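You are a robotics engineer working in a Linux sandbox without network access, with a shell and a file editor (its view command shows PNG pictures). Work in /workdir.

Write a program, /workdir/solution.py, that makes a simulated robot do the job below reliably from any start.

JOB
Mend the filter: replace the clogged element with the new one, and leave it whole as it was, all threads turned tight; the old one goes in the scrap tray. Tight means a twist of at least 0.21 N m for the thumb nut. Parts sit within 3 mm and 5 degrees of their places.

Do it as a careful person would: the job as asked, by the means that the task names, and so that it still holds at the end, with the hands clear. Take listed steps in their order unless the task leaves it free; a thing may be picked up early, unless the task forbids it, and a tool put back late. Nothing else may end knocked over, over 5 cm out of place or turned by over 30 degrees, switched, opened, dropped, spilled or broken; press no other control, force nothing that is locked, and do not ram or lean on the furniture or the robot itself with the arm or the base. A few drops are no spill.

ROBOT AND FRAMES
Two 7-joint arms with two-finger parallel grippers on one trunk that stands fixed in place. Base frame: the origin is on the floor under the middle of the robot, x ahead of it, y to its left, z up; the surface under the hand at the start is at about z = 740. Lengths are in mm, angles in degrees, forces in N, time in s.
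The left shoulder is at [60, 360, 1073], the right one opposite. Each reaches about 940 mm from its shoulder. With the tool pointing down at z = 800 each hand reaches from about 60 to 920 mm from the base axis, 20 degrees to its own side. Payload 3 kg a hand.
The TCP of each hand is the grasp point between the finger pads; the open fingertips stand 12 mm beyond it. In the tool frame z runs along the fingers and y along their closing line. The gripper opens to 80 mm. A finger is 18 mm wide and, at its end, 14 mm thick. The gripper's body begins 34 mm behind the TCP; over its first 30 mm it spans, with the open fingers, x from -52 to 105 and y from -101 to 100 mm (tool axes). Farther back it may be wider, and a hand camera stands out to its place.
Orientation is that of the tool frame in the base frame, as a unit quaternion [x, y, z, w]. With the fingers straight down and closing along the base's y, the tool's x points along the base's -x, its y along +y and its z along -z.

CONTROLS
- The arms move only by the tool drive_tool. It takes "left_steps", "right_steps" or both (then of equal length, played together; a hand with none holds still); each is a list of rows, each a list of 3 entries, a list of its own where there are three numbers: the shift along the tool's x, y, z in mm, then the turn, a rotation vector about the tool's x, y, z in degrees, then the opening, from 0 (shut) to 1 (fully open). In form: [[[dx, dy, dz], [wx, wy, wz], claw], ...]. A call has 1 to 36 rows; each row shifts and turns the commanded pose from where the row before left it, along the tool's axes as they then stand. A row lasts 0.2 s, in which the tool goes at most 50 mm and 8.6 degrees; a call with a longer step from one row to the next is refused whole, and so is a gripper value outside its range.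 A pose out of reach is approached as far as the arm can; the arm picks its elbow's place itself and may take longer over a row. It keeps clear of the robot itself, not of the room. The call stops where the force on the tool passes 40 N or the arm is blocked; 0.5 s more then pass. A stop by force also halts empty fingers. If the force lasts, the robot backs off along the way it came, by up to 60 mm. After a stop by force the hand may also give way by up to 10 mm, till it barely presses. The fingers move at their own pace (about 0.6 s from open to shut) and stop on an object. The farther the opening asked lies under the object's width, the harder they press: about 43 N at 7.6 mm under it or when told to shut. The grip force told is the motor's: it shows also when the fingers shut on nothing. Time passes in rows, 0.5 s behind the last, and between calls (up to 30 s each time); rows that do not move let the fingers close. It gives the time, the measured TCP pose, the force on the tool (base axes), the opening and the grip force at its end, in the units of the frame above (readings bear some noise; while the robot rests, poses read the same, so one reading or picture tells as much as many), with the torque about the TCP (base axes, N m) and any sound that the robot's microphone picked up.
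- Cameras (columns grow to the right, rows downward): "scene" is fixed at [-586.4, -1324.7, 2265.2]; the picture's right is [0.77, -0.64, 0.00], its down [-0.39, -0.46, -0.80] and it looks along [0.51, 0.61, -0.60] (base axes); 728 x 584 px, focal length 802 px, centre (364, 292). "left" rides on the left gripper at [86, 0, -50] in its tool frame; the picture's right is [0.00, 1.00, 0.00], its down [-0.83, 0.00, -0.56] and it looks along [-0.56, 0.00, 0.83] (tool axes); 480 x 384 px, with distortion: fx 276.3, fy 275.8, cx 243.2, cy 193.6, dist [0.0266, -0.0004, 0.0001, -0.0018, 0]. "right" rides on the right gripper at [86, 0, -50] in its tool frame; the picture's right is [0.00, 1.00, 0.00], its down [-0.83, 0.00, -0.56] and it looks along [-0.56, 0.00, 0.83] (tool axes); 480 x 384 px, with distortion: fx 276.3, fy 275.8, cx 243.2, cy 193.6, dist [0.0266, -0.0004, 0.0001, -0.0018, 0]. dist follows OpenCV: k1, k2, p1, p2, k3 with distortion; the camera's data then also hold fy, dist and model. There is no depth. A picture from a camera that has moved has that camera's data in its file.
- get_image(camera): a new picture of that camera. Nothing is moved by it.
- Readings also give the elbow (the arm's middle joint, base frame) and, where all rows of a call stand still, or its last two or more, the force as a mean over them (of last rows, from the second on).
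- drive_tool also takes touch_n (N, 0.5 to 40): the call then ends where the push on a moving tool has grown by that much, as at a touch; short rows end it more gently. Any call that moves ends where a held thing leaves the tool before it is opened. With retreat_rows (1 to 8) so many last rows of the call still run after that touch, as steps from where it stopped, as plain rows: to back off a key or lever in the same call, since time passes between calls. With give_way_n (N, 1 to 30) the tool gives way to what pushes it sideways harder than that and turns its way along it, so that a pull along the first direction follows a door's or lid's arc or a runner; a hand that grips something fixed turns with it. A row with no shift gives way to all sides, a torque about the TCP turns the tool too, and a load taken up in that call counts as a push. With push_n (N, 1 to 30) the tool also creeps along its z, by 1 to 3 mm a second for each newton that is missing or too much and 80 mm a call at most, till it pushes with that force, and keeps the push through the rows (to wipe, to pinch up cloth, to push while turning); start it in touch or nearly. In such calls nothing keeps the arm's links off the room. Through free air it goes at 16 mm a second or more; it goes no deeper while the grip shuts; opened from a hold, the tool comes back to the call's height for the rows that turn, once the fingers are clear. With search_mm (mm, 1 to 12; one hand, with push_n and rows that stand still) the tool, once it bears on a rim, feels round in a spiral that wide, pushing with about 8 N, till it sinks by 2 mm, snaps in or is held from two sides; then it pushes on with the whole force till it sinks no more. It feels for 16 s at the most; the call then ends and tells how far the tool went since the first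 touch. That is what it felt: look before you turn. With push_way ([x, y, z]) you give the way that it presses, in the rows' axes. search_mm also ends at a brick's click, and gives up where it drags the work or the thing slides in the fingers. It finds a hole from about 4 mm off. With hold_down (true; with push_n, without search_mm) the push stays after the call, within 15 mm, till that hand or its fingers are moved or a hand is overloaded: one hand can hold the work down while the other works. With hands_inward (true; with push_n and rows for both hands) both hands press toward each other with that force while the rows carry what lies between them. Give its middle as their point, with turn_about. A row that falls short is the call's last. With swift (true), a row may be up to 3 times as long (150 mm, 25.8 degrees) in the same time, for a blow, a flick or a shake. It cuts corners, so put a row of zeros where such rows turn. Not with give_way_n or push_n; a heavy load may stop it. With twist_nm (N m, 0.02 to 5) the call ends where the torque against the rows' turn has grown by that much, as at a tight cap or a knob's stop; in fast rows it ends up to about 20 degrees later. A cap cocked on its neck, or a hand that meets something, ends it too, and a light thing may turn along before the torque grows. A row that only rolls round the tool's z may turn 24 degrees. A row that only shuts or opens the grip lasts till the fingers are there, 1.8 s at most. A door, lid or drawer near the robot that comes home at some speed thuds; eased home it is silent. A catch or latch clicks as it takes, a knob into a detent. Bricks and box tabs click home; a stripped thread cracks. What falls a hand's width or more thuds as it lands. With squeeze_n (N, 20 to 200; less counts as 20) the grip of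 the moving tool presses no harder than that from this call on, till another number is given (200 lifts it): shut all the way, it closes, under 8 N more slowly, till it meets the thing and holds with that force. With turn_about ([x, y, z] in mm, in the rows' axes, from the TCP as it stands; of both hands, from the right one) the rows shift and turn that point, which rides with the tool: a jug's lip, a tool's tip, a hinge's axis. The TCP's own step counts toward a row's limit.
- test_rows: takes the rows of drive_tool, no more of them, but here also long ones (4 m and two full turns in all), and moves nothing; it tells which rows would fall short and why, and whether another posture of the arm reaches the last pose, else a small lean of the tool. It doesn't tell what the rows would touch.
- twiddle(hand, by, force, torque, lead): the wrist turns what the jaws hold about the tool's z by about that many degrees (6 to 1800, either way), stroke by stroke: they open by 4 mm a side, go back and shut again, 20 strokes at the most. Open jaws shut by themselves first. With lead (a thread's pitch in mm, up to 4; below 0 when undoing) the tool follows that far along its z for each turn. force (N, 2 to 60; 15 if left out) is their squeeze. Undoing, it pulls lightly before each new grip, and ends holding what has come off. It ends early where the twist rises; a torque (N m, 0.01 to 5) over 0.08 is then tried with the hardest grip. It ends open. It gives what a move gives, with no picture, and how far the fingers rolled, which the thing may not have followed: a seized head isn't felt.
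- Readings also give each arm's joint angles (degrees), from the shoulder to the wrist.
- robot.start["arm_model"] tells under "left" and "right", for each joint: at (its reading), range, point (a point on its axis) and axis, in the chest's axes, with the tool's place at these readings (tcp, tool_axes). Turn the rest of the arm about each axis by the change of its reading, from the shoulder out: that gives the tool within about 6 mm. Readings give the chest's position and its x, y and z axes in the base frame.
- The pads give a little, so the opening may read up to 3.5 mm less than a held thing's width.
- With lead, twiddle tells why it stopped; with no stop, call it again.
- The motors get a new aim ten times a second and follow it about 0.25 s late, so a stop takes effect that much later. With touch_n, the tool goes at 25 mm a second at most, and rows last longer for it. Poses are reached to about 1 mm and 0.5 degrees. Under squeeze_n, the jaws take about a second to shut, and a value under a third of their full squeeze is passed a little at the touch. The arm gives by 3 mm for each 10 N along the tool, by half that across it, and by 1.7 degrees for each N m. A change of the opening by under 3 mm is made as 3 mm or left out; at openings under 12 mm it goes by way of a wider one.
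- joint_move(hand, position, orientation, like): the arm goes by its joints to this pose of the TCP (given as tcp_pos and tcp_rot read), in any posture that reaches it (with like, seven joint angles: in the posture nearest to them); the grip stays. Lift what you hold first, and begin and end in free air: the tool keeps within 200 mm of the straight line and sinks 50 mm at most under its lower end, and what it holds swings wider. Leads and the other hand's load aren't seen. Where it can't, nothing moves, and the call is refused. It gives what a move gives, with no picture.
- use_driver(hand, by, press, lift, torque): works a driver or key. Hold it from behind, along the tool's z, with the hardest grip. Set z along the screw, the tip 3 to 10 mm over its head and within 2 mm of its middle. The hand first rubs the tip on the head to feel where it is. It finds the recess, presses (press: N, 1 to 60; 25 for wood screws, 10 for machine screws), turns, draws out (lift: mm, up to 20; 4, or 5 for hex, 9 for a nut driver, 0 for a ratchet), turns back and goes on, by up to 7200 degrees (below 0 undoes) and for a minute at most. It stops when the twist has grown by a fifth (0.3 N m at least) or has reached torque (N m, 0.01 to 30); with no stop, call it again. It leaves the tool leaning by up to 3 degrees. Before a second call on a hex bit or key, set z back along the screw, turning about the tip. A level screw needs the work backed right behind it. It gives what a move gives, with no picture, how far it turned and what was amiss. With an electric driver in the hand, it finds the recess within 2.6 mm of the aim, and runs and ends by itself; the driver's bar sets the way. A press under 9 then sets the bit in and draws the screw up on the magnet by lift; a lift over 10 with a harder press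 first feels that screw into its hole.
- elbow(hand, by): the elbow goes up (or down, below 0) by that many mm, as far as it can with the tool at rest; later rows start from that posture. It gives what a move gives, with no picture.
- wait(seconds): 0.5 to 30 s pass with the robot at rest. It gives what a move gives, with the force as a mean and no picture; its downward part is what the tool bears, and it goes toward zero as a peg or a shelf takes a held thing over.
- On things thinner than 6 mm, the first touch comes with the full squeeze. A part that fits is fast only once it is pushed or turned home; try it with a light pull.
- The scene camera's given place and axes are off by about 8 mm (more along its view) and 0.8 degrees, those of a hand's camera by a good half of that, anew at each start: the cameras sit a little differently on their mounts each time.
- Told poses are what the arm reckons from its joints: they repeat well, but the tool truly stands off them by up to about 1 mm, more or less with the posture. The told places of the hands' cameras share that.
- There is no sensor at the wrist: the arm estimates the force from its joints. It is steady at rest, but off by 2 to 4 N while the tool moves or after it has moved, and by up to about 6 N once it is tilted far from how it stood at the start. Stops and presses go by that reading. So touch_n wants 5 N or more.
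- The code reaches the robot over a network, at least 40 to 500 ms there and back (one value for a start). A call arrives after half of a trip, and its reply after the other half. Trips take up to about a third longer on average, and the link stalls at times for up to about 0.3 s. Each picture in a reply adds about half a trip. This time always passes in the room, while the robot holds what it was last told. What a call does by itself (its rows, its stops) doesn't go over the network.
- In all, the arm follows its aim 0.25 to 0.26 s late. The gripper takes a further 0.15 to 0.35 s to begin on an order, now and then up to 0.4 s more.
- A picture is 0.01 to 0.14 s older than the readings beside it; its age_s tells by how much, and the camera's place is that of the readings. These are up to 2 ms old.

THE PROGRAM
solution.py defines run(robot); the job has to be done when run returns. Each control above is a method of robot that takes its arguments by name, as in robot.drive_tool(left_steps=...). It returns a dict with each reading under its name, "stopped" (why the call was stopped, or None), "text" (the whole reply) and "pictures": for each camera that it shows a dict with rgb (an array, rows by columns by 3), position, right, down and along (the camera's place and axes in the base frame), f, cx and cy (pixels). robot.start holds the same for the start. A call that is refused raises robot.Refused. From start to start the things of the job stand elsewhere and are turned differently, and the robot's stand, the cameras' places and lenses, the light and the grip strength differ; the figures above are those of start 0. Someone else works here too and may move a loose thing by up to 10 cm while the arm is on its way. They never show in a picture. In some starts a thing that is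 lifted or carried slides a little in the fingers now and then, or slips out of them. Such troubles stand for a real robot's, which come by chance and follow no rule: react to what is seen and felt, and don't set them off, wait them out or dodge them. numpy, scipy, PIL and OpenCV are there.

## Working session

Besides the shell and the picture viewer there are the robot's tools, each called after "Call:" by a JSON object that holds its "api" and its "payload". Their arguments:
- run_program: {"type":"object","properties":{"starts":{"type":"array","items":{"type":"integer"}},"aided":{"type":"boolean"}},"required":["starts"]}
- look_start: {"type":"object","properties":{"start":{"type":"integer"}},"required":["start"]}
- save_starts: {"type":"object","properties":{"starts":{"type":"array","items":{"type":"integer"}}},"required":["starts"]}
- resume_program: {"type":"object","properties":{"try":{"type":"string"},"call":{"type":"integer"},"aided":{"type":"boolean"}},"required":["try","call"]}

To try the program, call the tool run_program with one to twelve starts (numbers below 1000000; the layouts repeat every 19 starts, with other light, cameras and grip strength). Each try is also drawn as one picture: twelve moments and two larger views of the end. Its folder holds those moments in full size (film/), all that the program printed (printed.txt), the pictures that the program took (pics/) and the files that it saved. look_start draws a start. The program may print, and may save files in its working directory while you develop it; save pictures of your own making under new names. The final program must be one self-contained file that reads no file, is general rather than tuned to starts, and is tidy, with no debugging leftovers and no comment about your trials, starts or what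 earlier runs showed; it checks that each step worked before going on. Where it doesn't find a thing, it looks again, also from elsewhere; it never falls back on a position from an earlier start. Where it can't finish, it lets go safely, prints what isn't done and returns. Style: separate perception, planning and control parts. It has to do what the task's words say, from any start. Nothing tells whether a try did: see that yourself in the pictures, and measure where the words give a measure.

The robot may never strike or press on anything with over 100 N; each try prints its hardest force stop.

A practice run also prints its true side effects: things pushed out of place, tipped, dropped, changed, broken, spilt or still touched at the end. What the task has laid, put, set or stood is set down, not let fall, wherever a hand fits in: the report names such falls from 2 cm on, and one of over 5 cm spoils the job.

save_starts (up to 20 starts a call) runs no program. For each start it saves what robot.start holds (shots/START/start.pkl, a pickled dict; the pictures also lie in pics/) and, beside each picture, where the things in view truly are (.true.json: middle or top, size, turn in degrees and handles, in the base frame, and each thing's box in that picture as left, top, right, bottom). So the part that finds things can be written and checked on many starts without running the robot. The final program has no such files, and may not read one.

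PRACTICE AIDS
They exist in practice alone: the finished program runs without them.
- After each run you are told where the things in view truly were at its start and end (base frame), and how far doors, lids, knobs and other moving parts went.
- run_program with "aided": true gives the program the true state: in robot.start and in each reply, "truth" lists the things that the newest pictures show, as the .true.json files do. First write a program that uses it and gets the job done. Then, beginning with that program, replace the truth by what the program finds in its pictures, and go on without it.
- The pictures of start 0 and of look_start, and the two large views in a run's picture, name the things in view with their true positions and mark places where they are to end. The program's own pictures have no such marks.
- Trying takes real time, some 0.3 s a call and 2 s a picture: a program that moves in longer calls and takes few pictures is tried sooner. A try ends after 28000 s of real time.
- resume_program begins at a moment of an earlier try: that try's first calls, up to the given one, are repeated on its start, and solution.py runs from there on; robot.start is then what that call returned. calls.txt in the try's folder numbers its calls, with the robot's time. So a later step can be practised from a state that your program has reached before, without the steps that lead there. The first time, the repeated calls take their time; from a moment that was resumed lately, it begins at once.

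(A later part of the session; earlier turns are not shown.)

```bash
cd /workdir && cat src/e_job.py
```

```text
# ---------------------------------------------------------------------------- the job

BENCH, ASIDE, IN_TRAY = "on the bench", "out of the way", "in the scrap tray"
ON_ROD, TIGHT = "on the filter", "screwed tight"
THREAD_START = ROD_TIP - 4
SEEN, SURE = 0.4, 0.6       # scores at which a fit is believed, and needs no further look
SURVEY = ((450, 200, 12), (450, -40, 12), (650, 80, 10), (650, -160, 10), (450, 420, 25), (430, 80, 30))
SIGHTINGS = ((40, 0, (10, 0, 135)), (40, 0, (0, 0, 45)), (85, 0, (20, 35, 75)), (85, 28, (-5, 0, 70)),
             (-10, 0, (20, -35, 75)), (-80, 0, (0, 0, 45)), (-110, 0, (0, 60, 170)),
             (-170, 0, (0, 20, 60)), (-170, 28, (-5, 0, 70)))
SWEEP = ((0, 0), (0, 300), (0, -250), (-200, 100), (0, 600), (200, 350), (-200, 450))


class Job:
    def __init__(self, robot):
        self.robot = robot
        self.arm = Arm(robot, "left")
        self.scene = Scene()
        self.plan = Planner(self.arm.chain, self.scene)
        self.mount, self.white, self.overview = Pose(np.zeros(3)), None, []
        self.load = None        # the held thing and its pose in the tool's frame
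        self.hints = {}         # where a thing that is not in the scene was last
        self.left_to_do = [(NUT, BENCH), (COVER, BENCH), (RETAINER, BENCH), (OLD, IN_TRAY),
                           (NEW, ON_ROD), (RETAINER, ON_ROD), (COVER, ON_ROD), (NUT, TIGHT)]

    def mend(self):
        Arm(self.robot, "right").travel([Aim(np.array([280.0, -540.0, 1250.0]), -35)])
        self.find_filter()
        self.find_the_rest()
        for _ in range(40):
            thing, goal = self.left_to_do[0]
            try:
                if goal == TIGHT:
                    self.tighten()
                    return
                self.bring(thing, goal)
                self.left_to_do.pop(0)
            except Blocked as blocked:
                self.make_room(*blocked.args)
        raise Stuck("the parts keep getting in each other's way")

    def make_room(self, thing, others):
        """Plan to move other parts aside, and to put back those that were in their final places."""
        print(f"{thing.name}: blocked by the {' and the '.join(other.name for other in others)}")
        self.plan.blocked, pending = thing, [step[0] for step in self.left_to_do]
        back = [(other, IN_TRAY if other is OLD else ON_ROD) for other in others[::-1] if other not in pending]
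        self.left_to_do[:0] = [(part, ASIDE) for part in others + ([thing] if back else [])] + back

    # looking

    def look(self):
        return View(self.arm.picture(), self.arm.pose, self.arm.opening, self.mount, self.white)

    def go(self, aims, hover=0.0):
        """Go to the first aim that can be reached, or so far above it; tell which, or None."""
        for aim in aims:
            way = self.plan.route(self.arm.aim, self.arm.joints, aim.shifted(UP * hover), self.arm.jaws,
                                  self.load, aim)
            if way:
                self.arm.travel(way)
                return aim
        return None

    def straighten(self):
        """Undo the drift of the elbow, high above everything."""
        if self.arm.contorted:
            here = self.arm.aim
            high = here.at_least(self.scene.bench + (420 if self.load else 360))
            inward = high.at + unit((self.arm.chain.points[0] - high.at) * [1, 1, 0]) * 130
            tilt = here.tilt if self.load else 0
            if not self.go([Aim(high.at, here.yaw, tilt), Aim(inward, here.yaw, tilt)]):
                self.arm.travel([high])
            self.arm.straighten()

    def look_at(self, target, distance, rolls):
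        """Pictures of a point from several sides."""
        views, used = [], []
        self.straighten()
        for roll in rolls:
            if self.go(self.plan.viewpoints(target, distance, roll, used)):
                views.append(self.look())
                used.append(self.arm.aim.yaw)
        return views

    def find_filter(self):
        """Find the thumb nut, and by its hole the rod and the camera's true place on the hand."""
        for x, y, tilt in SURVEY:
            if self.go([Aim(np.array([x, y, 1190.0]), 0, tilt)]):
                self.overview.append(self.look())
            if len(self.overview) >= 2:
                fits = spatial_poses(NUT, self.overview[-3:], [600, 0, 910], (360, 400, 60), leans=[0])
                if fits and fits[0].score > SEEN and self.calibrate(fits[0].at):
                    return
        raise Stuck("the filter wasn't found")

    def calibrate(self, nut):
        sightings = []
        for roll, tilt, in_tool in SIGHTINGS:
            aim = aim_to_see(nut + UP * NUT.height, in_tool, self.arm.chain.bearing(nut) + roll, tilt)
            if self.go([aim]):
                view = self.look()
                sight = sight_of_hole(view, nut)
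                if sight is not None:
                    sightings.append((view, sight))
                elif not sightings:
                    return False
        if len(sightings) < 5:
            return False
        mount, nut, misfit = solve_mount(sightings, nut)
        if misfit > 0.6:
            return False
        rod = nut - UP * NUT.seat
        for view in self.overview:
            view.remount(mount)
        self.mount, self.white, self.scene.rod = mount, bench_colour(self.overview, rod), rod
        for view in self.overview:
            view.remount(mount, self.white)
        self.scene.places = {thing: Pose(rod + UP * thing.seat) for thing in (NUT, COVER, RETAINER, OLD, ROD)}
        return True

    def find_the_rest(self):
        rod, places = self.scene.rod, self.scene.places
        wanted = {LEAFLET: ([280, 0, 0], (220, 300), 16), TRAY: ([0, 0, 0], (300, 350), 10),
                  NEW: ([0, 0, 0], (300, 400), 5)}
        for shift, roll in (((0, 170, 0), 30), ((40, -120, 0), -30), ((0, 0, 0), -150), ((-150, 100, 0), 30)):
            self.overview += self.look_at(rod + shift, 430, [roll])
            for thing, (offset, half, step) in list(wanted.items()):
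                fits = resting_poses(thing, self.overview[-3:], rod + offset, half, thing.rests[:1], step)
                self.believe(thing, fits, places[thing].score if thing in places else SEEN)
                if thing in places and places[thing].score > SURE:
                    del wanted[thing]
            if not wanted:
                break
        places[FILTER_BASE] = pose_of_base(self.overview, rod)
        spots = grid(rod + [40, 220, 0], (100, 220, 0), 20)
        self.scene.bare = spots[bare_bench(self.overview, spots, 35)]
        if TRAY not in places:
            raise Stuck("the scrap tray wasn't found")
        if NEW not in places:
            self.hints[NEW] = rod
            self.search(NEW)

    def believe(self, thing, fits, least=SEEN):
        """Enter the best fit that is good and possible in the scene; tell whether there was one."""
        fits = [fit for fit in fits if fit.score > least and self.scene.possible(thing, fit)]
        if fits:
            self.scene.places[thing] = max(fits, key=lambda fit: fit.score)
        return bool(fits)

    def see_again(self, thing, pose):
        """Check in a new picture that a thing is about where it should be, and note just where."""
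        self.scene.places.pop(thing, None)
        self.hints[thing] = thing.middle(pose)
        views = [self.look()]
        if gap_xy(pose.at, self.scene.rod) < 10 and pose.lean < 3 and thing.play < 1:
            fits = pose_on_rod(thing, views, self.scene.rod)
        else:
            fits = [pose_near(thing, pose, views)]
        if not self.believe(thing, fits, SEEN if pose.lean < 6 else 0.3):
            raise Setback("it isn't where it should be")
        return self.scene.places[thing]

    def has_moved(self, thing, views):
        """Note the new place of a thing that the views clearly show to have been moved."""
        pose = self.scene.places[thing]
        middle, stayed = thing.middle(pose), pose_near(thing, pose, views).score
        if stayed > SURE or not any(view.shows(middle) for view in views):
            return False
        fits = resting_poses(thing, views, [*middle[:2], self.scene.bench], (120, 120), step=10 if thing is TRAY else 5)
        return self.believe(thing, [fit for fit in fits if gap_xy(thing.middle(fit), middle) > 10],
                            max(stayed + 0.15, 0.5))

    def candidates(self, thing, views, near, half):
        scene = self.scene
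        fits = resting_poses(thing, views, [near[0], near[1], scene.bench], (half, half))
        if gap_xy(near, scene.places[TRAY].at) < half + 70:
            in_tray = resting_poses(thing, views, scene.places[TRAY].at + UP * TRAY_FLOOR, (65, 65))
            fits = [fit for fit in fits if not scene.over_tray(thing, fit)]
            fits += [fit for fit in in_tray if scene.over_tray(thing, fit)]
        if gap_xy(near, scene.rod) < half + 40:
            fits += pose_on_rod(thing, views, scene.rod)
        return fits

    def search(self, thing):
        """Look for a thing, first where it was last and then all over the bench, twice from other sides."""
        last = np.array([*self.hints[thing][:2], self.scene.bench + 30])
        sweep = [(last, 330, 200)] + [(self.scene.rod + [x, y, 30], 430, 280) for x, y in SWEEP]
        for rolls in ((30, -70), (-150, 80)):
            for centre, distance, half in sweep:
                if any(self.inspect(thing, near, rolls[::-1])
                       for near in self.suspects(thing, self.look_at(centre, distance, rolls), centre, half)):
                    return
        raise Stuck(f"the {thing.name} is lost")

    def suspects(self, thing, views, centre, half):
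        """The two likeliest places of a thing in some wide views."""
        fits = [fit for view in views for fit in self.candidates(thing, [view], centre, half)]
        if len(views) > 1:
            fits += spatial_poses(thing, views, centre + UP * 60, (half, half, 90))
        places = []
        for fit in best_first(fits):
            middle = thing.middle(fit)
            if fit.score > 0.3 and self.scene.possible(thing, fit) and all(gap_xy(middle, p) > 50 for p in places):
                places.append(middle)
        return places[:2]

    def inspect(self, thing, near, rolls):
        """Settle from close views how a thing lies, and whether its fall has moved others."""
        views = self.look_at(near, 270, rolls)
        if len(views) < 2:
            return False
        fits = self.candidates(thing, views, near, 70)
        for fit in spatial_poses(thing, views, near, (70, 70, 60)):
            fit.score -= 0.06
            fits.append(fit)
        if not self.believe(thing, fits):
            return False
        for other in self.scene.loose + [TRAY]:
            if other is not thing and (other is TRAY or not self.scene.in_tray(other)):
                self.has_moved(other, views)
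        return True

    # handling

    def arrived(self, thing, goal):
        scene, pose = self.scene, self.scene.places[thing]
        if goal == IN_TRAY:
            return scene.in_tray(thing)
        height = pose.at[2] - scene.bench
        if goal == BENCH:
            return pose.lean < 3 and height < 3 and not scene.in_tray(thing)
        highest = THREAD_START + 2 if thing is NUT else thing.seat + 2.2
        return scene.around_rod(thing) and gap_xy(pose.at, scene.rod) < 2 and pose.lean < 4 and height < highest

    def bring(self, thing, goal):
        """Take a thing to its goal, whatever happens to it on the way, and see that it is there.

        It goes by way of the bench if it has toppled, or if its hold doesn't serve at the goal."""
        put = {IN_TRAY: self.put_in_tray, ON_ROD: self.put_on_rod}.get(goal, self.put_on_bench)
        tries, moved = 0, False
        for _ in range(24):
            try:
                if not self.load:
                    if thing not in self.scene.places:
                        self.search(thing)
                    if moved if goal == ASIDE else self.arrived(thing, goal):
                        return
                    toppled = self.scene.places[thing].lean > 6
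                    tries = 0 if toppled and goal == ON_ROD else 2
                    self.pick(thing)
                    moved = True
                tries -= 1
                if not (tries >= 0 and put(thing)) and not self.put_on_bench(thing):
                    raise Setback("there is no room to set it down")
            except Setback as why:
                print(f"{thing.name}: {why}")
                self.back_off(thing)
        raise Stuck(f"the {thing.name} couldn't be put {goal}")

    def back_off(self, thing):
        """After a setback: rise, and forget the thing's place unless it is still held."""
        for _ in range(3):
            try:
                if not (self.load and self.arm.gripped):
                    if self.load:
                        self.hints[thing], self.load = self.arm.pose.at, None
                    elif thing in self.scene.places:
                        self.hints[thing] = thing.middle(self.scene.places.pop(thing))
                    self.arm.open(max(self.arm.jaws, self.arm.opening + 8, thing.width + 12))
                level = self.scene.bench + ROD_TIP + 30 + (thing.grip if self.load else 0)
                self.arm.travel([self.arm.aim.at_least(level)], 15)
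                self.straighten()
                return
            except Setback as why:
                print(f"{thing.name}: {why}")

    def approach(self, thing):
        """Bring the open jaws around a thing; tell how wide it is between them."""
        arm, plan = self.arm, self.plan
        self.straighten()
        found = plan.approach(thing, arm.aim, arm.joints)
        if not found:
            others = [] if self.scene.around_rod(thing) else plan.in_the_way(thing, arm.aim, arm.joints)
            plan.failed = []
            raise Blocked(thing, others) if others else Setback("the hand can't get at it")
        grasp, aim, arm.jaws, way = found
        arm.travel(way)
        plan.failed.append(aim)
        self.descend(thing, grasp.pose, aim)
        return grasp.width

    def descend(self, thing, pose, aim):
        seen = self.see_again(thing, pose)
        grip = UP * grip_of(thing, pose)[0]
        shift = seen.place(grip) - pose.place(grip)
        if np.linalg.norm(shift) > 3 and gap_xy(self.see_again(thing, seen).at, seen.at) > 1.5:
            raise Setback("it is moving")
        aim = aim.shifted(shift)
        self.arm.travel([aim.shifted(UP * 45)])
        if self.arm.feel(aim, 10) and self.arm.pose.at[2] > aim.at[2] + 3:
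            raise Setback("the hand met something on its way down")

    def pick(self, thing):
        arm, scene = self.arm, self.scene
        width = self.approach(thing)
        on_rod = scene.around_rod(thing)
        held = centred(arm.pose.inverse() @ scene.places[thing])
        if thing is NUT and on_rod:
            self.unscrew()
        arm.close(width)
        if arm.feel(arm.aim.shifted(UP * 5), 20):
            raise Setback("it is held fast")
        self.load, self.plan.failed = (thing, held), []
        if thing is self.plan.blocked:
            self.plan.blocked = None
        del scene.places[thing]
        foot = (arm.pose @ held).at[2] - scene.bench
        arm.rise(max(ROD_TIP + 30 - foot, 20) if on_rod else 35, 15 if on_rod else 25)

    def unscrew(self):
        for _ in range(6):
            stop = self.arm.twiddle(by=-1800, force=30, lead=-1.0)
            if "come off" in stop:
                return
            if stop:
                break
        raise Setback("it hasn't come off")

    def check_hold(self, foot, aim):
        """Look how the held thing sits in the fingers; the aim that then stands it on a point."""
        thing, held = self.load
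        self.load = (thing, pose_in_hand(thing, held, self.look()))
        return aim_to_stand(*self.load, foot, aim.yaw, aim.tilt)

    def let_go(self, rise):
        """Open and rise; tell where the thing should now be."""
        (thing, held), arm = self.load, self.arm
        pose = arm.pose @ held
        self.hints[thing], self.load = thing.middle(pose), None
        arm.open(arm.opening + 14)
        arm.rise(rise)
        return pose

    def set_down(self, thing, foot, aim):
        aim = self.check_hold(foot, aim)
        self.arm.travel([aim.shifted(UP * 35)])
        if not self.arm.feel(aim.shifted(-UP * 12)):
            raise Setback("nothing bears it")
        pose = self.let_go(75)
        if pose.lean < 25:
            self.see_again(thing, Pose(np.array([pose.at[0], pose.at[1], foot[2]])))

    def put_on_bench(self, thing):
        for aim, spot in self.plan.set_downs(thing, self.load[1], self.arm.opening + 14, self.arm.aim.yaw):
            if self.go([aim], 35):
                self.set_down(thing, spot, aim)
                return True
        return False

    def put_in_tray(self, thing):
        for _ in range(3):
            floor = self.scene.places[TRAY].at + UP * TRAY_FLOOR
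            aims = self.plan.deliveries(thing, self.load[1], floor, self.arm.aim.tilt)
            aim = self.go(self.plan.ranked(aims, self.arm.opening + 14, self.scene.cloud(), self.arm.aim.yaw), 70)
            if not aim:
                return False
            if not self.has_moved(TRAY, [self.look()]):
                self.set_down(thing, floor, aim)
                self.has_moved(TRAY, [self.look()])
                return True
        raise Setback("the tray doesn't stay in its place")

    def put_on_rod(self, thing):
        arm, held = self.arm, self.load[1]
        tilt, seat = upright_tilt(held), self.scene.rod + UP * (THREAD_START if thing is NUT else thing.seat)
        if not thing.rod_tilts[0] <= tilt <= thing.rod_tilts[1]:
            return False
        hover = self.scene.bench + ROD_TIP + 30 - seat[2]
        aims = self.plan.deliveries(thing, held, seat, tilt, (-50, 95) if thing is NUT else ROLL_RANGE)
        aim = self.go(self.plan.ranked(aims, arm.opening + 14, self.plan.obstacles(True), arm.aim.yaw), hover)
        if not aim:
            return False
        aim = self.check_hold(seat, aim)
        arm.travel([aim.shifted(UP * (hover - 10))])
        for _ in range(3):
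            arm.feel(Aim(np.array([*arm.aim.at[:2], aim.at[2] - 6]), aim.yaw, aim.tilt))
            if arm.pose.at[2] - aim.at[2] > 1.8:
                arm.feel_for_hole()
            if arm.pose.at[2] - aim.at[2] <= 1.8:
                break
        proud = arm.pose.at[2] - aim.at[2]
        if proud > 25:
            raise Setback("it doesn't go onto the rod")
        if thing is NUT:
            arm.roll(120, 8, push_n=5, push_way=arm.down_in_tool(), twist_nm=0.5)
            if not arm.feel(arm.aim.shifted(UP * 7), 6):
                raise Setback("its thread hasn't caught")
        pose = self.let_go(max(70, self.scene.bench + ROD_TIP + 30 - arm.pose.at[2]))
        if proud <= 1.8:
            self.see_again(thing, Pose(np.array([pose.at[0], pose.at[1], seat[2]])))
        return True

    def screw_down(self):
        for _ in range(6):
            stop = self.arm.twiddle(by=1800, force=20, lead=1.0, torque=0.3)
            if "twist" in stop:
                return
            if stop:
                break
        raise Setback("it isn't down yet")

    def tighten(self):
        """Screw the nut down, prove the twist with a slow stroke, and see that it is as low as before."""
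        arm = self.arm
        for _ in range(5):
            try:
                self.bring(NUT, ON_ROD)
                self.approach(NUT)
                self.screw_down()
                arm.open(NUT.width + 14)
                if arm.aim.yaw - arm.chain.bearing(arm.aim.at) < ROLL_RANGE[0] + 40:
                    arm.roll(-72, 8)
                arm.close(NUT.width)
                tight = arm.roll(25, 0.7, twist_nm=0.45)
                arm.open(NUT.width + 14)
                arm.rise(70)
                height = self.see_again(NUT, self.scene.places[NUT]).at[2] - self.scene.bench
                if tight and height > NUT.seat + 2:
                    raise Stuck("the nut is tight, but higher than it was")
                if tight:
                    return
            except Setback as why:
                print(f"{NUT.name}: {why}")
                self.back_off(NUT)
        raise Stuck("the nut didn't get tight")

    def leave(self):
        """Set down what is still held, open the jaws and lift the hand clear."""
        if self.load and self.arm.gripped:
            try:
                if not self.put_on_bench(self.load[0]):
                    self.arm.feel(Aim(np.array([*self.arm.aim.at[:2], self.scene.bench]),
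                                      self.arm.aim.yaw, self.arm.aim.tilt))
            except Setback as why:
                print(why)
        self.arm.open(self.arm.opening + 14)
        if self.scene.rod is not None:
            self.arm.travel([self.arm.aim.at_least(self.scene.bench + ROD_TIP + 150)])


def run(robot):
    job = Job(robot)
    try:
        job.mend()
        print("The filter is mended, and the clogged element is in the scrap tray.")
    except (Stuck, Setback) as why:
        print(f"Stopped: {why}. Not done: {', '.join(f'{thing.name} {goal}' for thing, goal in job.left_to_do)}.")
    try:
        job.leave()
    except Setback as why:
        print(f"The hand isn't clear: {why}")
```

```bash
cd /workdir && cat brief.sh dev/drop.py dev/wrap.py build.sh dev/rv.py; ls runs | tail -15; ls runs/018_start1 | head -20
```

```text
#!/bin/bash
# brief.sh RUN : the eventful lines of each log
for d in runs/$1*; do echo "== $d"; grep -E "^PRINT|Traceback|blocked|force on the tool passed|overload|joint_|  mount|inhand.*d \[[^]]*[1-9]|False" $d/log.txt | sed -E 's/ e \[[^]]*\]//; s/\{.name.: [^,]*,//; s/.size.: [^]]*\], //; s/, .foot_top.*//' | cut -c1-${2:-170}; done

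# ================= practice: let go of parts in mid-carry
_DROP = dict(p={NUT: .35, COVER: .8, RETAINER: .45, OLD: .6, NEW: .8}, done=set(), at=None, rows=0)
_drive = Arm.drive
def _d(self, poses, **options):
    j = _J.get('job')
    if not j or not j.load or options or not self.gripped or self.side != 'left': return _drive(self, poses, **options)
    if 'rng' not in _DROP: _DROP['rng'] = np.random.default_rng(int(abs(j.scene.rod[0] * 1e4 + j.scene.rod[1] * 1e6)))
    rng = _DROP['rng']; key = j.left_to_do[0]
    if key not in _DROP['done'] and key[1] != ASIDE and len(poses) > 5 and gap_xy(poses[-1].at, self.told.at) > 20:
        _DROP['done'].add(key)
        if rng.random() < _DROP['p'][key[0]]:
            k = int(rng.integers(1, len(poses) - 1))
            _drive(self, poses[:k]) if False else None
            rows, told = [], self.told
            for i, pose in enumerate(poses[:k + 4]):
                step, told = told.inverse() @ pose, pose
                rows.append([step.at.tolist(), np.degrees(Rotation.from_matrix(step.axes).as_rotvec()).tolist(), 0.0 if i < k else (self.gripped + 8) / 80])
            _log('DROP', key[0].name, 'row', k, 'of', len(poses), poses[min(k + 1, len(poses) - 1)].at - j.scene.rod)
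            self.call('drive_tool', left_steps=rows); self.told = self.pose; self.gripped = None
            raise Setback('it slipped out of the fingers (practice)')
    return _drive(self, poses, **options)
Arm.drive = _d
_insp = Job.inspect
def _i(self, thing, near, rolls):
    ok = _insp(self, thing, near, rolls)
    if ok: p = self.scene.places[thing]; _log('FOUND', thing.name, (thing.middle(p) - self.scene.rod).round(), 'lean %.0f head %.0f' % (p.lean, p.heading), '%.2f' % p.score, _tr(thing, p))
    return ok
Job.inspect = _i


# ================= development wrapper
import pickle as _pk, time as _tm, traceback as _tb, builtins as _bi
np.set_printoptions(precision=1, suppress=True, linewidth=200)
_LOG = open('log.txt', 'w'); _REC = []; _J = {'v': 1}; _CALLS = []
def _log(*a): _bi.print(*a, file=_LOG, flush=True)
def print(*a):
    _log('PRINT', *a)
    if str(a[0]).startswith(('Stopped', 'The ')): _bi.print(*a)
_call = Arm.call
def _c(self, control, **kw):
    s = _call(self, control, **kw); r = self.reply; _J['n'] = _J.get('n', 0) + 1
    o = {k: v for k, v in kw.items() if not k.endswith('steps') and k not in ('push_way', 'hand')}
    ex = [x for x in r['text'].split('\n') if not x.startswith(('left', 'right_', 'chest', 'time', 'stopped'))]
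    y = self.pose.axes; _CALLS.append(dict(n=_J['n'], control=control, kw=kw, at=self.pose.at, axes=y, q=self.joints, side=self.side))
    _log('  #%d t%.1f' % (_J['n'], r['time']), control[:5], len(kw.get(self.side + '_steps', [])), o or '', self.pose.at, 'y%.0f t%.0f' % (np.degrees(np.arctan2(-y[0, 1], y[1, 1])), np.degrees(np.arctan2(y[2, 0], -y[2, 2]))), 'e', self.pose.at - self.told.at, 'F', self.reading('force'), 'o', self.opening, 'j', self.joints.round().astype(int).tolist() if _J.get('v') else int(self.joints[6]),
         s.replace('(left hand): ', '').replace("the force on the tool changed by as much as was asked; the commanded pose now lies on the row's line, as far along as the tool got", 'TOUCH').replace('; the commanded pose is now the measured one', '')[:170], *ex)
    return s
Arm.call = _c
def _pic(self):
    g = self.robot.get_image(camera=self.side); _J['n'] = _J.get('n', 0) + 1
    _J['truth'] = {t['name']: t for t in g.get('truth') or [] if 'centre' in t}
    return g['pictures'][self.side]
Arm.picture = _pic
_NM = {'thumb nut': 'thumb nut', 'cover': 'filter cover', 'retainer': 'element retainer'}
def _tr(thing, pose):
    t = _J.get('truth', {}).get(_NM.get(thing.name, thing.name))
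    return '' if not t else 'ERR %s tilt %s' % (thing.middle(pose) - t['centre'], t['tilt'])
_look = Job.look
def _l(self):
    v = _look(self); _J['job'] = self
    _REC.append(dict(n=_J['n'], pic={k: x for k, x in v.picture.items() if k != 'rgb'}, tool=(v.tool.at, v.tool.axes), opening=v.opening, truth=_J['truth']))
    _log('  #%d look' % _J['n']); return v
Job.look = _l
_bel = Job.believe
def _b(self, thing, fits, least=SEEN):
    ok = _bel(self, thing, fits, least); p = self.scene.places.get(thing)
    _log('  believe', thing.name, ok, *([p.at - self.scene.rod, 'lean %.0f' % p.lean, '%.2f' % p.score, _tr(thing, p)] if ok else []), [(round(f.score, 2), round(f.lean)) for f in sorted(fits, key=lambda f: -f.score)[:4]], *([] if ok else [_J['truth'].get(_NM.get(thing.name, thing.name))]))
    return ok
Job.believe = _b
_pih = pose_in_hand
def pose_in_hand(thing, held, view):
    r = _pih(thing, held, view)
    _log('  inhand', thing.name, 'd', r.at - held.at, 'tilt %.1f->%.1f' % (upright_tilt(held), upright_tilt(r)), '%.2f' % r.score, _tr(thing, view.tool @ r)); return r
_sm = solve_mount
def solve_mount(s, nut):
    r = _sm(s, nut); _log('  mount', len(s), r[0].at, r[1], '%.2f' % r[2], 'first', nut); return r
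def _wrap(name):
    f = getattr(Job, name)
    def g(self, *a):
        _log(name.upper(), *[getattr(x, 'name', x) for x in a if isinstance(x, (Thing, str))]); return f(self, *a)
    setattr(Job, name, g)
for _n in ('bring', 'search', 'inspect', 'approach', 'put_on_rod', 'put_on_bench', 'put_in_tray', 'tighten', 'leave'): _wrap(_n)
_run = run
def run(robot):
    try: _run(robot)
    except Exception: _log(_tb.format_exc()); raise
    finally:
        j = _J.get('job')
        _pk.dump(dict(rec=_REC, calls=_CALLS, start={k: v for k, v in robot.start.items() if k != 'pictures'}, mount=j and (j.mount.at, j.mount.axes), white=j and j.white, rod=j and j.scene.rod), open('rec.pkl', 'wb'))
#!/bin/bash
cd /workdir; cat src/a_base.py src/b_see.py src/c_plan.py src/d_ctl.py src/e_job.py > final.py
if [ "$1" = final ]; then cp final.py solution.py; else cat final.py dev/wrap.py $1 > solution.py; fi
python -c "import ast;ast.parse(open('solution.py').read())"; python -m pyflakes final.py 2>/dev/null; wc -l final.py
import pickle,sys,time,glob
exec(open('/workdir/final.py').read())
np.set_printoptions(precision=1,suppress=True,linewidth=170)
def runviews(run):
    d=f'/workdir/runs/{run}'; R=pickle.load(open(d+'/rec.pkl','rb'))
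    fs=[f for f in sorted(glob.glob(d+'/pics/*_left.png'),key=lambda f:int(f.split('/')[-1].split('_')[0])) if not f.endswith('/000_left.png')]
    import json
    P=np.array([json.load(open(f[:-3]+'json'))['position'] for f in fs]); pick=[]; i=0
    for r in R['rec']:
        while np.linalg.norm(P[i]-r['pic']['position'])>0.3: i+=1
        pick.append(fs[i]); i+=1
    fs=pick
    V={}
    for f,r in zip(fs,R['rec']):
        v=View({**r['pic'],'rgb':cv2.imread(f)[...,::-1].copy()},Pose(*r['tool']),r['opening'],Pose(*R['mount']),R['white']); v.truth=r['truth']; v.n=r['n']; V[r['n']]=v
    return V,R['rod']
def draw(v,fits=(),sc=1.5,gain=None):
    im=cv2.resize(v.picture['rgb'],None,fx=sc,fy=sc,interpolation=cv2.INTER_CUBIC); im=np.clip(im*(gain or 150/np.percentile(im,70)),0,255).astype(np.uint8)
    for th,p in fits:
        for pc in th.pieces:
            P,N,W=outline(pc,p.at[None],p.axes[None],v); uv=v.project(P[0][W[0]>0])
            for u in uv:
                if np.isfinite(u).all(): cv2.circle(im,tuple(np.round(((u+.5)*sc-.5)*8).astype(int)),8,(0,255,0),-1,cv2.LINE_AA,3)
    cv2.putText(im,str(v.n),(4,14),0,.5,(255,255,0)); return im
def sheet(ims,cols,path='/tmp/s.png'):
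    ims=list(ims)
    while len(ims)%cols: ims.append(ims[0]*0)
    cv2.imwrite(path,np.vstack([np.hstack(ims[i:i+cols]) for i in range(0,len(ims),cols)])[...,::-1])
015_start9
016_start8
017_start8
018_start0
018_start1
018_start10
018_start12
018_start14
018_start18
018_start2
018_start3
018_start5
018_start6
018_start7
018_start9
calls.txt
film
film.png
log.txt
pics
printed.txt
rec.pkl
solution.py
```

```bash
cd /workdir && for s in 0 1 3; do echo "=== $s"; grep -E "DROP|FOUND|PRINT" runs/018_start$s/log.txt | cut -c1-220 | head -60; done
```

```text
=== 0
DROP retainer row 7 of 10 [ 79.4 200.3  89.8]
PRINT retainer: it slipped out of the fingers (practice)
FOUND retainer [ 80. 198.  10.] lean 0 head -46 0.77 ERR [-0.3  1.1  0.8] tilt 0
DROP clogged element row 4 of 9 [  -9.  -161.4  232.4]
PRINT clogged element: it slipped out of the fingers (practice)
FOUND clogged element [  -7. -165.   39.] lean 0 head -60 0.92 ERR [0.2 1.5 0.3] tilt 0
DROP cover row 4 of 10 [-31.8 128.5 308.8]
PRINT cover: it slipped out of the fingers (practice)
FOUND cover [-41. 161.  60.] lean 0 head 151 0.73 ERR [-0.1  0.8  0.3] tilt 0
DROP thumb nut row 6 of 9 [ 14.9  29.7 206.3]
PRINT thumb nut: it slipped out of the fingers (practice)
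PRINT Stopped: the thumb nut is lost. Not done: thumb nut screwed tight.
=== 1
DROP cover row 4 of 13 [ 59.9 224.8 286.9]
PRINT cover: it slipped out of the fingers (practice)
FOUND cover [ 59. 209.  60.] lean 0 head 110 0.74 ERR [0.1 0.9 0.5] tilt 0
DROP retainer row 9 of 13 [ 40.2 339.8 123.5]
PRINT retainer: it slipped out of the fingers (practice)
FOUND retainer [ 41. 342.  11.] lean 0 head -8 0.76 ERR [0.4 1.1 1. ] tilt 0
DROP retainer row 7 of 13 [ 18.  152.3 195.5]
PRINT retainer: it slipped out of the fingers (practice)
FOUND retainer [-34.  79.  15.] lean 127 head 74 0.61 ERR [0.7 0.4 1.4] tilt 128
PRINT retainer: the hand can't get at it
FOUND retainer [-34.  79.  15.] lean 127 head 74 0.63 ERR [1.  0.4 1.3] tilt 128
PRINT retainer: the hand can't get at it
FOUND retainer [-33.  79.  15.] lean 127 head 74 0.63 ERR [1.2 0.4 1.3] tilt 128
PRINT retainer: the hand can't get at it
FOUND retainer [-33.  79.  15.] lean 127 head 74 0.61 ERR [1.1 0.3 1.3] tilt 128
PRINT retainer: the hand can't get at it
FOUND retainer [-34.  79.  15.] lean 127 head 74 0.61 ERR [1.  0.4 1.4] tilt 128
PRINT retainer: the hand can't get at it
FOUND retainer [-33.  79.  15.] lean 127 head 74 0.63 ERR [1.1 0.4 1.3] tilt 128
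PRINT retainer: the hand can't get at it
FOUND retainer [-34.  80.  15.] lean 127 head 74 0.61 ERR [0.9 0.5 1.3] tilt 128
PRINT retainer: the hand can't get at it
FOUND retainer [-33.  79.  15.] lean 127 head 74 0.63 ERR [1.2 0.4 1.3] tilt 128
PRINT retainer: the hand can't get at it
FOUND retainer [-33.  79.  15.] lean 127 head 74 0.61 ERR [1.1 0.4 1.4] tilt 128
PRINT retainer: the hand can't get at it
FOUND retainer [-34.  80.  15.] lean 127 head 74 0.62 ERR [0.9 0.4 1.4] tilt 128
PRINT retainer: the hand can't get at it
FOUND retainer [-34.  79.  15.] lean 127 head 74 0.61 ERR [0.9 0.2 1.3] tilt 128
PRINT retainer: the hand can't get at it
FOUND retainer [-33.  80.  15.] lean 127 head 74 0.60 ERR [1.3 0.6 1.3] tilt 128
PRINT retainer: the hand can't get at it
FOUND retainer [-33.  80.  15.] lean 127 head 74 0.61 ERR [1.2 0.6 1.3] tilt 128
PRINT retainer: the hand can't get at it
FOUND retainer [-34.  79.  15.] lean 127 head 74 0.64 ERR [0.8 0.4 1.3] tilt 128
PRINT retainer: the hand can't get at it
FOUND retainer [-34.  79.  15.] lean 127 head 74 0.61 ERR [1.  0.3 1.4] tilt 128
PRINT retainer: the hand can't get at it
FOUND retainer [-34.  79.  15.] lean 127 head 74 0.63 ERR [0.9 0.4 1.4] tilt 128
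PRINT retainer: the hand can't get at it
FOUND retainer [-34.  79.  15.] lean 127 head 74 0.61 ERR [0.9 0.4 1.4] tilt 128
PRINT retainer: the hand can't get at it
FOUND retainer [-33.  79.  15.] lean 127 head 74 0.63 ERR [1.2 0.3 1.3] tilt 128
PRINT retainer: the hand can't get at it
FOUND retainer [-34.  80.  15.] lean 127 head 74 0.63 ERR [1.  0.7 1.4] tilt 128
PRINT retainer: the hand can't get at it
FOUND retainer [-33.  80.  15.] lean 127 head 74 0.61 ERR [1.2 0.5 1.2] tilt 128
PRINT retainer: the hand can't get at it
FOUND retainer [-33.  80.  15.] lean 127 head 74 0.60 ERR [1.2 0.6 1.3] tilt 128
PRINT retainer: the hand can't get at it
FOUND retainer [-34.  80.  15.] lean 127 head 74 0.64 ERR [1.  0.5 1.3] tilt 128
PRINT retainer: the hand can't get at it
FOUND retainer [-34.  79.  15.] lean 127 head 74 0.62 ERR [1.  0.4 1.3] tilt 128
PRINT retainer: the hand can't get at it
PRINT Stopped: the retainer couldn't be put on the filter. Not done: retainer on the filter, cover on the filter, thumb nut screwed tight.
=== 3
DROP cover row 1 of 13 [  6.9 113.5 295.7]
PRINT cover: it slipped out of the fingers (practice)
FOUND cover [104. 156.  40.] lean 91 head -91 0.53 ERR [ 0.3  0.2 -0.5] tilt 90
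PRINT cover: the hand can't get at it
FOUND cover [104. 156.  40.] lean 91 head -91 0.55 ERR [ 0.3  0.2 -0.5] tilt 90
PRINT cover: the hand can't get at it
FOUND cover [104. 156.  40.] lean 90 head -91 0.53 ERR [-0.   0.3 -0.5] tilt 90
PRINT cover: the hand can't get at it
FOUND cover [104. 156.  40.] lean 90 head -91 0.56 ERR [ 0.1  0.3 -0.5] tilt 90
PRINT cover: the hand can't get at it
FOUND cover [104. 156.  40.] lean 91 head -90 0.53 ERR [-0.1  0.2 -0.6] tilt 90
PRINT cover: the hand can't get at it
FOUND cover [104. 156.  40.] lean 91 head -90 0.55 ERR [ 0.   0.2 -0.6] tilt 90
PRINT cover: the hand can't get at it
FOUND cover [104. 156.  40.] lean 91 head -90 0.53 ERR [ 0.1  0.  -0.6] tilt 90
PRINT cover: the hand can't get at it
FOUND cover [104. 156.  40.] lean 90 head -90 0.55 ERR [-0.   0.3 -0.5] tilt 90
PRINT cover: the hand can't get at it
FOUND cover [104. 156.  40.] lean 91 head -91 0.54 ERR [ 0.2  0.3 -0.5] tilt 90
PRINT cover: the hand can't get at it
FOUND cover [104. 156.  40.] lean 91 head -91 0.53 ERR [ 0.4  0.2 -0.5] tilt 90
PRINT cover: the hand can't get at it
FOUND cover [104. 156.  40.] lean 90 head -90 0.55 ERR [-0.1  0.2 -0.5] tilt 90
PRINT cover: the hand can't get at it
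FOUND cover [104. 156.  40.] lean 91 head -90 0.55 ERR [-0.   0.4 -0.5] tilt 90
PRINT cover: the hand can't get at it
FOUND cover [104. 156.  40.] lean 91 head -91 0.55 ERR [ 0.1  0.4 -0.5] tilt 90
PRINT cover: the hand can't get at it
FOUND cover [104. 156.  40.] lean 90 head -91 0.54 ERR [ 0.2  0.1 -0.6] tilt 90
PRINT cover: the hand can't get at it
FOUND cover [104. 156.  40.] lean 91 head -91 0.53 ERR [ 0.3  0.1 -0.5] tilt 90
PRINT cover: the hand can't get at it
FOUND cover [104. 156.  40.] lean 91 head -91 0.55 ERR [ 0.3  0.2 -0.6] tilt 90
PRINT cover: the hand can't get at it
FOUND cover [104. 156.  40.] lean 91 head -91 0.54 ERR [ 0.1  0.4 -0.5] tilt 90
PRINT cover: the hand can't get at it
FOUND cover [104. 156.  40.] lean 91 head -91 0.55 ERR [ 0.1  0.2 -0.5] tilt 90
PRINT cover: the hand can't get at it
FOUND cover [104. 156.  40.] lean 91 head -91 0.55 ERR [ 0.1  0.3 -0.5] tilt 90
PRINT cover: the hand can't get at it
FOUND cover [104. 156.  40.] lean 91 head -91 0.53 ERR [ 0.3  0.2 -0.5] tilt 90
PRINT cover: the hand can't get at it
FOUND cover [104. 156.  40.] lean 91 head -90 0.53 ERR [ 0.1  0.3 -0.5] tilt 90
PRINT cover: the hand can't get at it
FOUND cover [104. 156.  40.] lean 91 head -91 0.53 ERR [ 0.2  0.1 -0.5] tilt 90
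PRINT cover: the hand can't get at it
FOUND cover [104. 156.  40.] lean 91 head -90 0.54 ERR [ 0.   0.3 -0.5] tilt 90
PRINT cover: the hand can't get at it
PRINT Stopped: the cover couldn't be put on the bench. Not done: cover on the bench, retainer on the bench, clogged element in the scrap tray, new element on the filter, retainer on the filter, cover on the filter, thumb
```

```bash
cd /workdir && for s in 7 9 6 10; do echo "=== $s"; grep -E "DROP|FOUND|PRINT|passed" runs/018_start$s/log.txt | cut -c1-200 | uniq | head -40; done
```

```text
=== 7
DROP cover row 4 of 13 [ 45.4 225.3 286.4]
PRINT cover: it slipped out of the fingers (practice)
FOUND cover [ 42. 220.  60.] lean 0 head 175 0.67 ERR [ 0.3 -0.5  0.6] tilt 0
PRINT clogged element: it slipped out of the fingers
FOUND clogged element [-1.  1. 82.] lean 0 head 102 0.86 ERR [-0.6 -1.1  0.5] tilt 0
DROP clogged element row 1 of 9 [ -4.8 -97.  242.1]
PRINT clogged element: it slipped out of the fingers (practice)
PRINT clogged element: the hand didn't get through: fell short
PRINT Stopped: the clogged element couldn't be put in the scrap tray. Not done: clogged element in the scrap tray, new element on the filter, retainer on the filter, cover on the filter, thumb nut scr
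PRINT The hand isn't clear: the hand didn't get through: fell short
=== 9
DROP thumb nut row 7 of 10 [-19.8 260.2  87.3]
PRINT thumb nut: it slipped out of the fingers (practice)
FOUND thumb nut [-38. 269.   8.] lean 0 head -47 0.71 ERR [-0.6  0.3 -0.2] tilt 0
DROP cover row 8 of 14 [  0.7 380.1 251.4]
PRINT cover: it slipped out of the fingers (practice)
FOUND cover [ 13. 278.  40.] lean 91 head -112 0.47 ERR [-0.5  0.1 -0.6] tilt 90
PRINT cover: it isn't where it should be
FOUND cover [ -1. 380.  60.] lean 0 head 138 0.70 ERR [-1.2  0.  -0.2] tilt 0
DROP retainer row 1 of 9 [ 79.8 100.3 155.4]
PRINT retainer: it slipped out of the fingers (practice)
FOUND retainer [ 80. 101.  11.] lean 0 head -38 0.74 ERR [-0.8 -0.1  0.3] tilt 0
DROP thumb nut row 9 of 11 [  0.6   0.  214.7]
PRINT thumb nut: it slipped out of the fingers (practice)
FOUND thumb nut [-121.   65.   16.] lean 91 head 15 0.45 ERR [-0.3 -0.6 -0.6] tilt 90
FOUND thumb nut [-69. 217.   8.] lean 0 head -118 0.75 ERR [-1.2  0.7 -0.2] tilt 180
PRINT thumb nut: it isn't down yet
FOUND thumb nut [ -0.  -0. 169.] lean 0 head -168 0.77 ERR [-0.8  0.3  0.4] tilt 180
PRINT thumb nut: it isn't down yet
FOUND thumb nut [ -0.   0. 169.] lean 0 head 125 0.78 ERR [-0.7  0.4  0.8] tilt 180
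PRINT thumb nut: it isn't down yet
FOUND thumb nut [ -0.  -0. 169.] lean 0 head -169 0.78 ERR [0.1 0.2 0.9] tilt 180
PRINT thumb nut: it isn't down yet
FOUND thumb nut [ -0.   0. 169.] lean 0 head -165 0.79 ERR [0.3 0.3 0.4] tilt 180
PRINT thumb nut: it isn't down yet
PRINT Stopped: the nut didn't get tight. Not done: thumb nut screwed tight.
=== 6
DROP thumb nut row 17 of 19 [-60.  120.   49.8]
PRINT thumb nut: it slipped out of the fingers (practice)
FOUND thumb nut [-63. 112.   8.] lean 0 head 144 0.81 ERR [ 0.2 -0.4  1. ] tilt 0
DROP cover row 4 of 14 [-40.  213.3 289.9]
PRINT cover: it slipped out of the fingers (practice)
FOUND cover [-32. 169.  60.] lean 0 head -136 0.73 ERR [-0.4 -0.7  1. ] tilt 0
DROP new element row 2 of 9 [ 39.4 144.6 222.7]
PRINT new element: it slipped out of the fingers (practice)
FOUND new element [ 47. 142.  35.] lean 0 head 143 0.76 ERR [-0.3 -0.2  0.9] tilt 0
DROP retainer row 4 of 11 [ 57.1 171.1 178.6]
PRINT retainer: it slipped out of the fingers (practice)
FOUND retainer [ 59. 175.  10.] lean 0 head 62 0.78 ERR [-0.  -1.3  1.4] tilt 0
DROP cover row 5 of 10 [-19.6 101.3 311. ]
PRINT cover: it slipped out of the fingers (practice)
FOUND cover [ 86. 101.  40.] lean 91 head -6 0.49 ERR [ 0.6 -1.  -0.5] tilt 90
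  #210 t566.6 drive 5  [577.4  64.7 903.5] y169 t2 e [ 30.2 -46.9  67.5] F [-0.3  0.2  0.1] o 60.5 j [37, 20, -7, 119, 6, 38, -165] stopped in row 5 the force on the tool passed its limit at 40 N (the
PRINT thumb nut: the hand didn't get through: stopped in row 5 (left hand): the force on the tool passed its limit at 40 N (the readings are from after the stop); the commanded pose is now the measure
FOUND thumb nut [-63. 112.   8.] lean 0 head 88 0.81 ERR [ 0.2 -0.4  1. ] tilt 0
PRINT The filter is mended, and the clogged element is in the scrap tray.
=== 10
DROP thumb nut row 5 of 9 [ 60.3 120.1 112.1]
PRINT thumb nut: it slipped out of the fingers (practice)
FOUND thumb nut [ 41. 102.  13.] lean 90 head -135 0.53 ERR [ 0.1 -1.  -1.4] tilt 90
FOUND thumb nut [ 59. 118.  13.] lean 90 head 24 0.51 ERR [-0.3 -1.1 -0.4] tilt 90
FOUND thumb nut [ 58. 120.   8.] lean 0 head 140 0.76 ERR [-0.7 -0.2  1.5] tilt 0
DROP cover row 6 of 12 [100.  220.  276.3]
PRINT cover: it slipped out of the fingers (practice)
FOUND cover [104. 233.  60.] lean 0 head 175 0.73 ERR [-0.3 -0.   1.4] tilt 0
DROP retainer row 9 of 11 [-20.2 200.   57.2]
PRINT retainer: it slipped out of the fingers (practice)
FOUND retainer [-24. 202.  11.] lean 0 head -51 0.77 ERR [-0.6  0.   2. ] tilt 0
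DROP new element row 3 of 10 [-94.4 130.3 208. ]
PRINT new element: it slipped out of the fingers (practice)
FOUND new element [-113.  160.   35.] lean 0 head -155 0.82 ERR [-1.   0.3  1.4] tilt 0
DROP retainer row 3 of 11 [-24.2 202.1 187. ]
PRINT retainer: it slipped out of the fingers (practice)
FOUND retainer [-24. 201.  10.] lean 0 head -39 0.77 ERR [-0.4  0.2  2. ] tilt 0
DROP cover row 4 of 12 [ 89.6 199.5 286.7]
PRINT cover: it slipped out of the fingers (practice)
FOUND cover [104. 233.  60.] lean 0 head 143 0.73 ERR [0.1 0.4 1.4] tilt 0
  #239 t593.7 drive 5  [490.8  63.3 904.7] y18 t0 e [-26.5 -57.5  68.2] F [ 0.5 -0.3  4.2] o 59.9 j [28, 10, 6, 133, -1, 37, 54] stopped in row 4 the force on the tool passed its limit at 40 N (the re
PRINT thumb nut: the hand didn't get through: stopped in row 4 (left hand): the force on the tool passed its limit at 40 N (the readings are from after the stop); the commanded pose is now the measure
FOUND thumb nut [ 58. 120.   8.] lean 0 head -83 0.77 ERR [-0.7 -0.2  1.5] tilt 0
DROP thumb nut row 4 of 9 [ 43.3  90.1 188.8]
PRINT thumb nut: it slipped out of the fingers (practice)
FOUND thumb nut [ 57. 121.   8.] lean 0 head -135 0.74 ERR [-0.2  0.6  1.4] tilt 0
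PRINT The filter is mended, and the clogged element is in the scrap tray.
```

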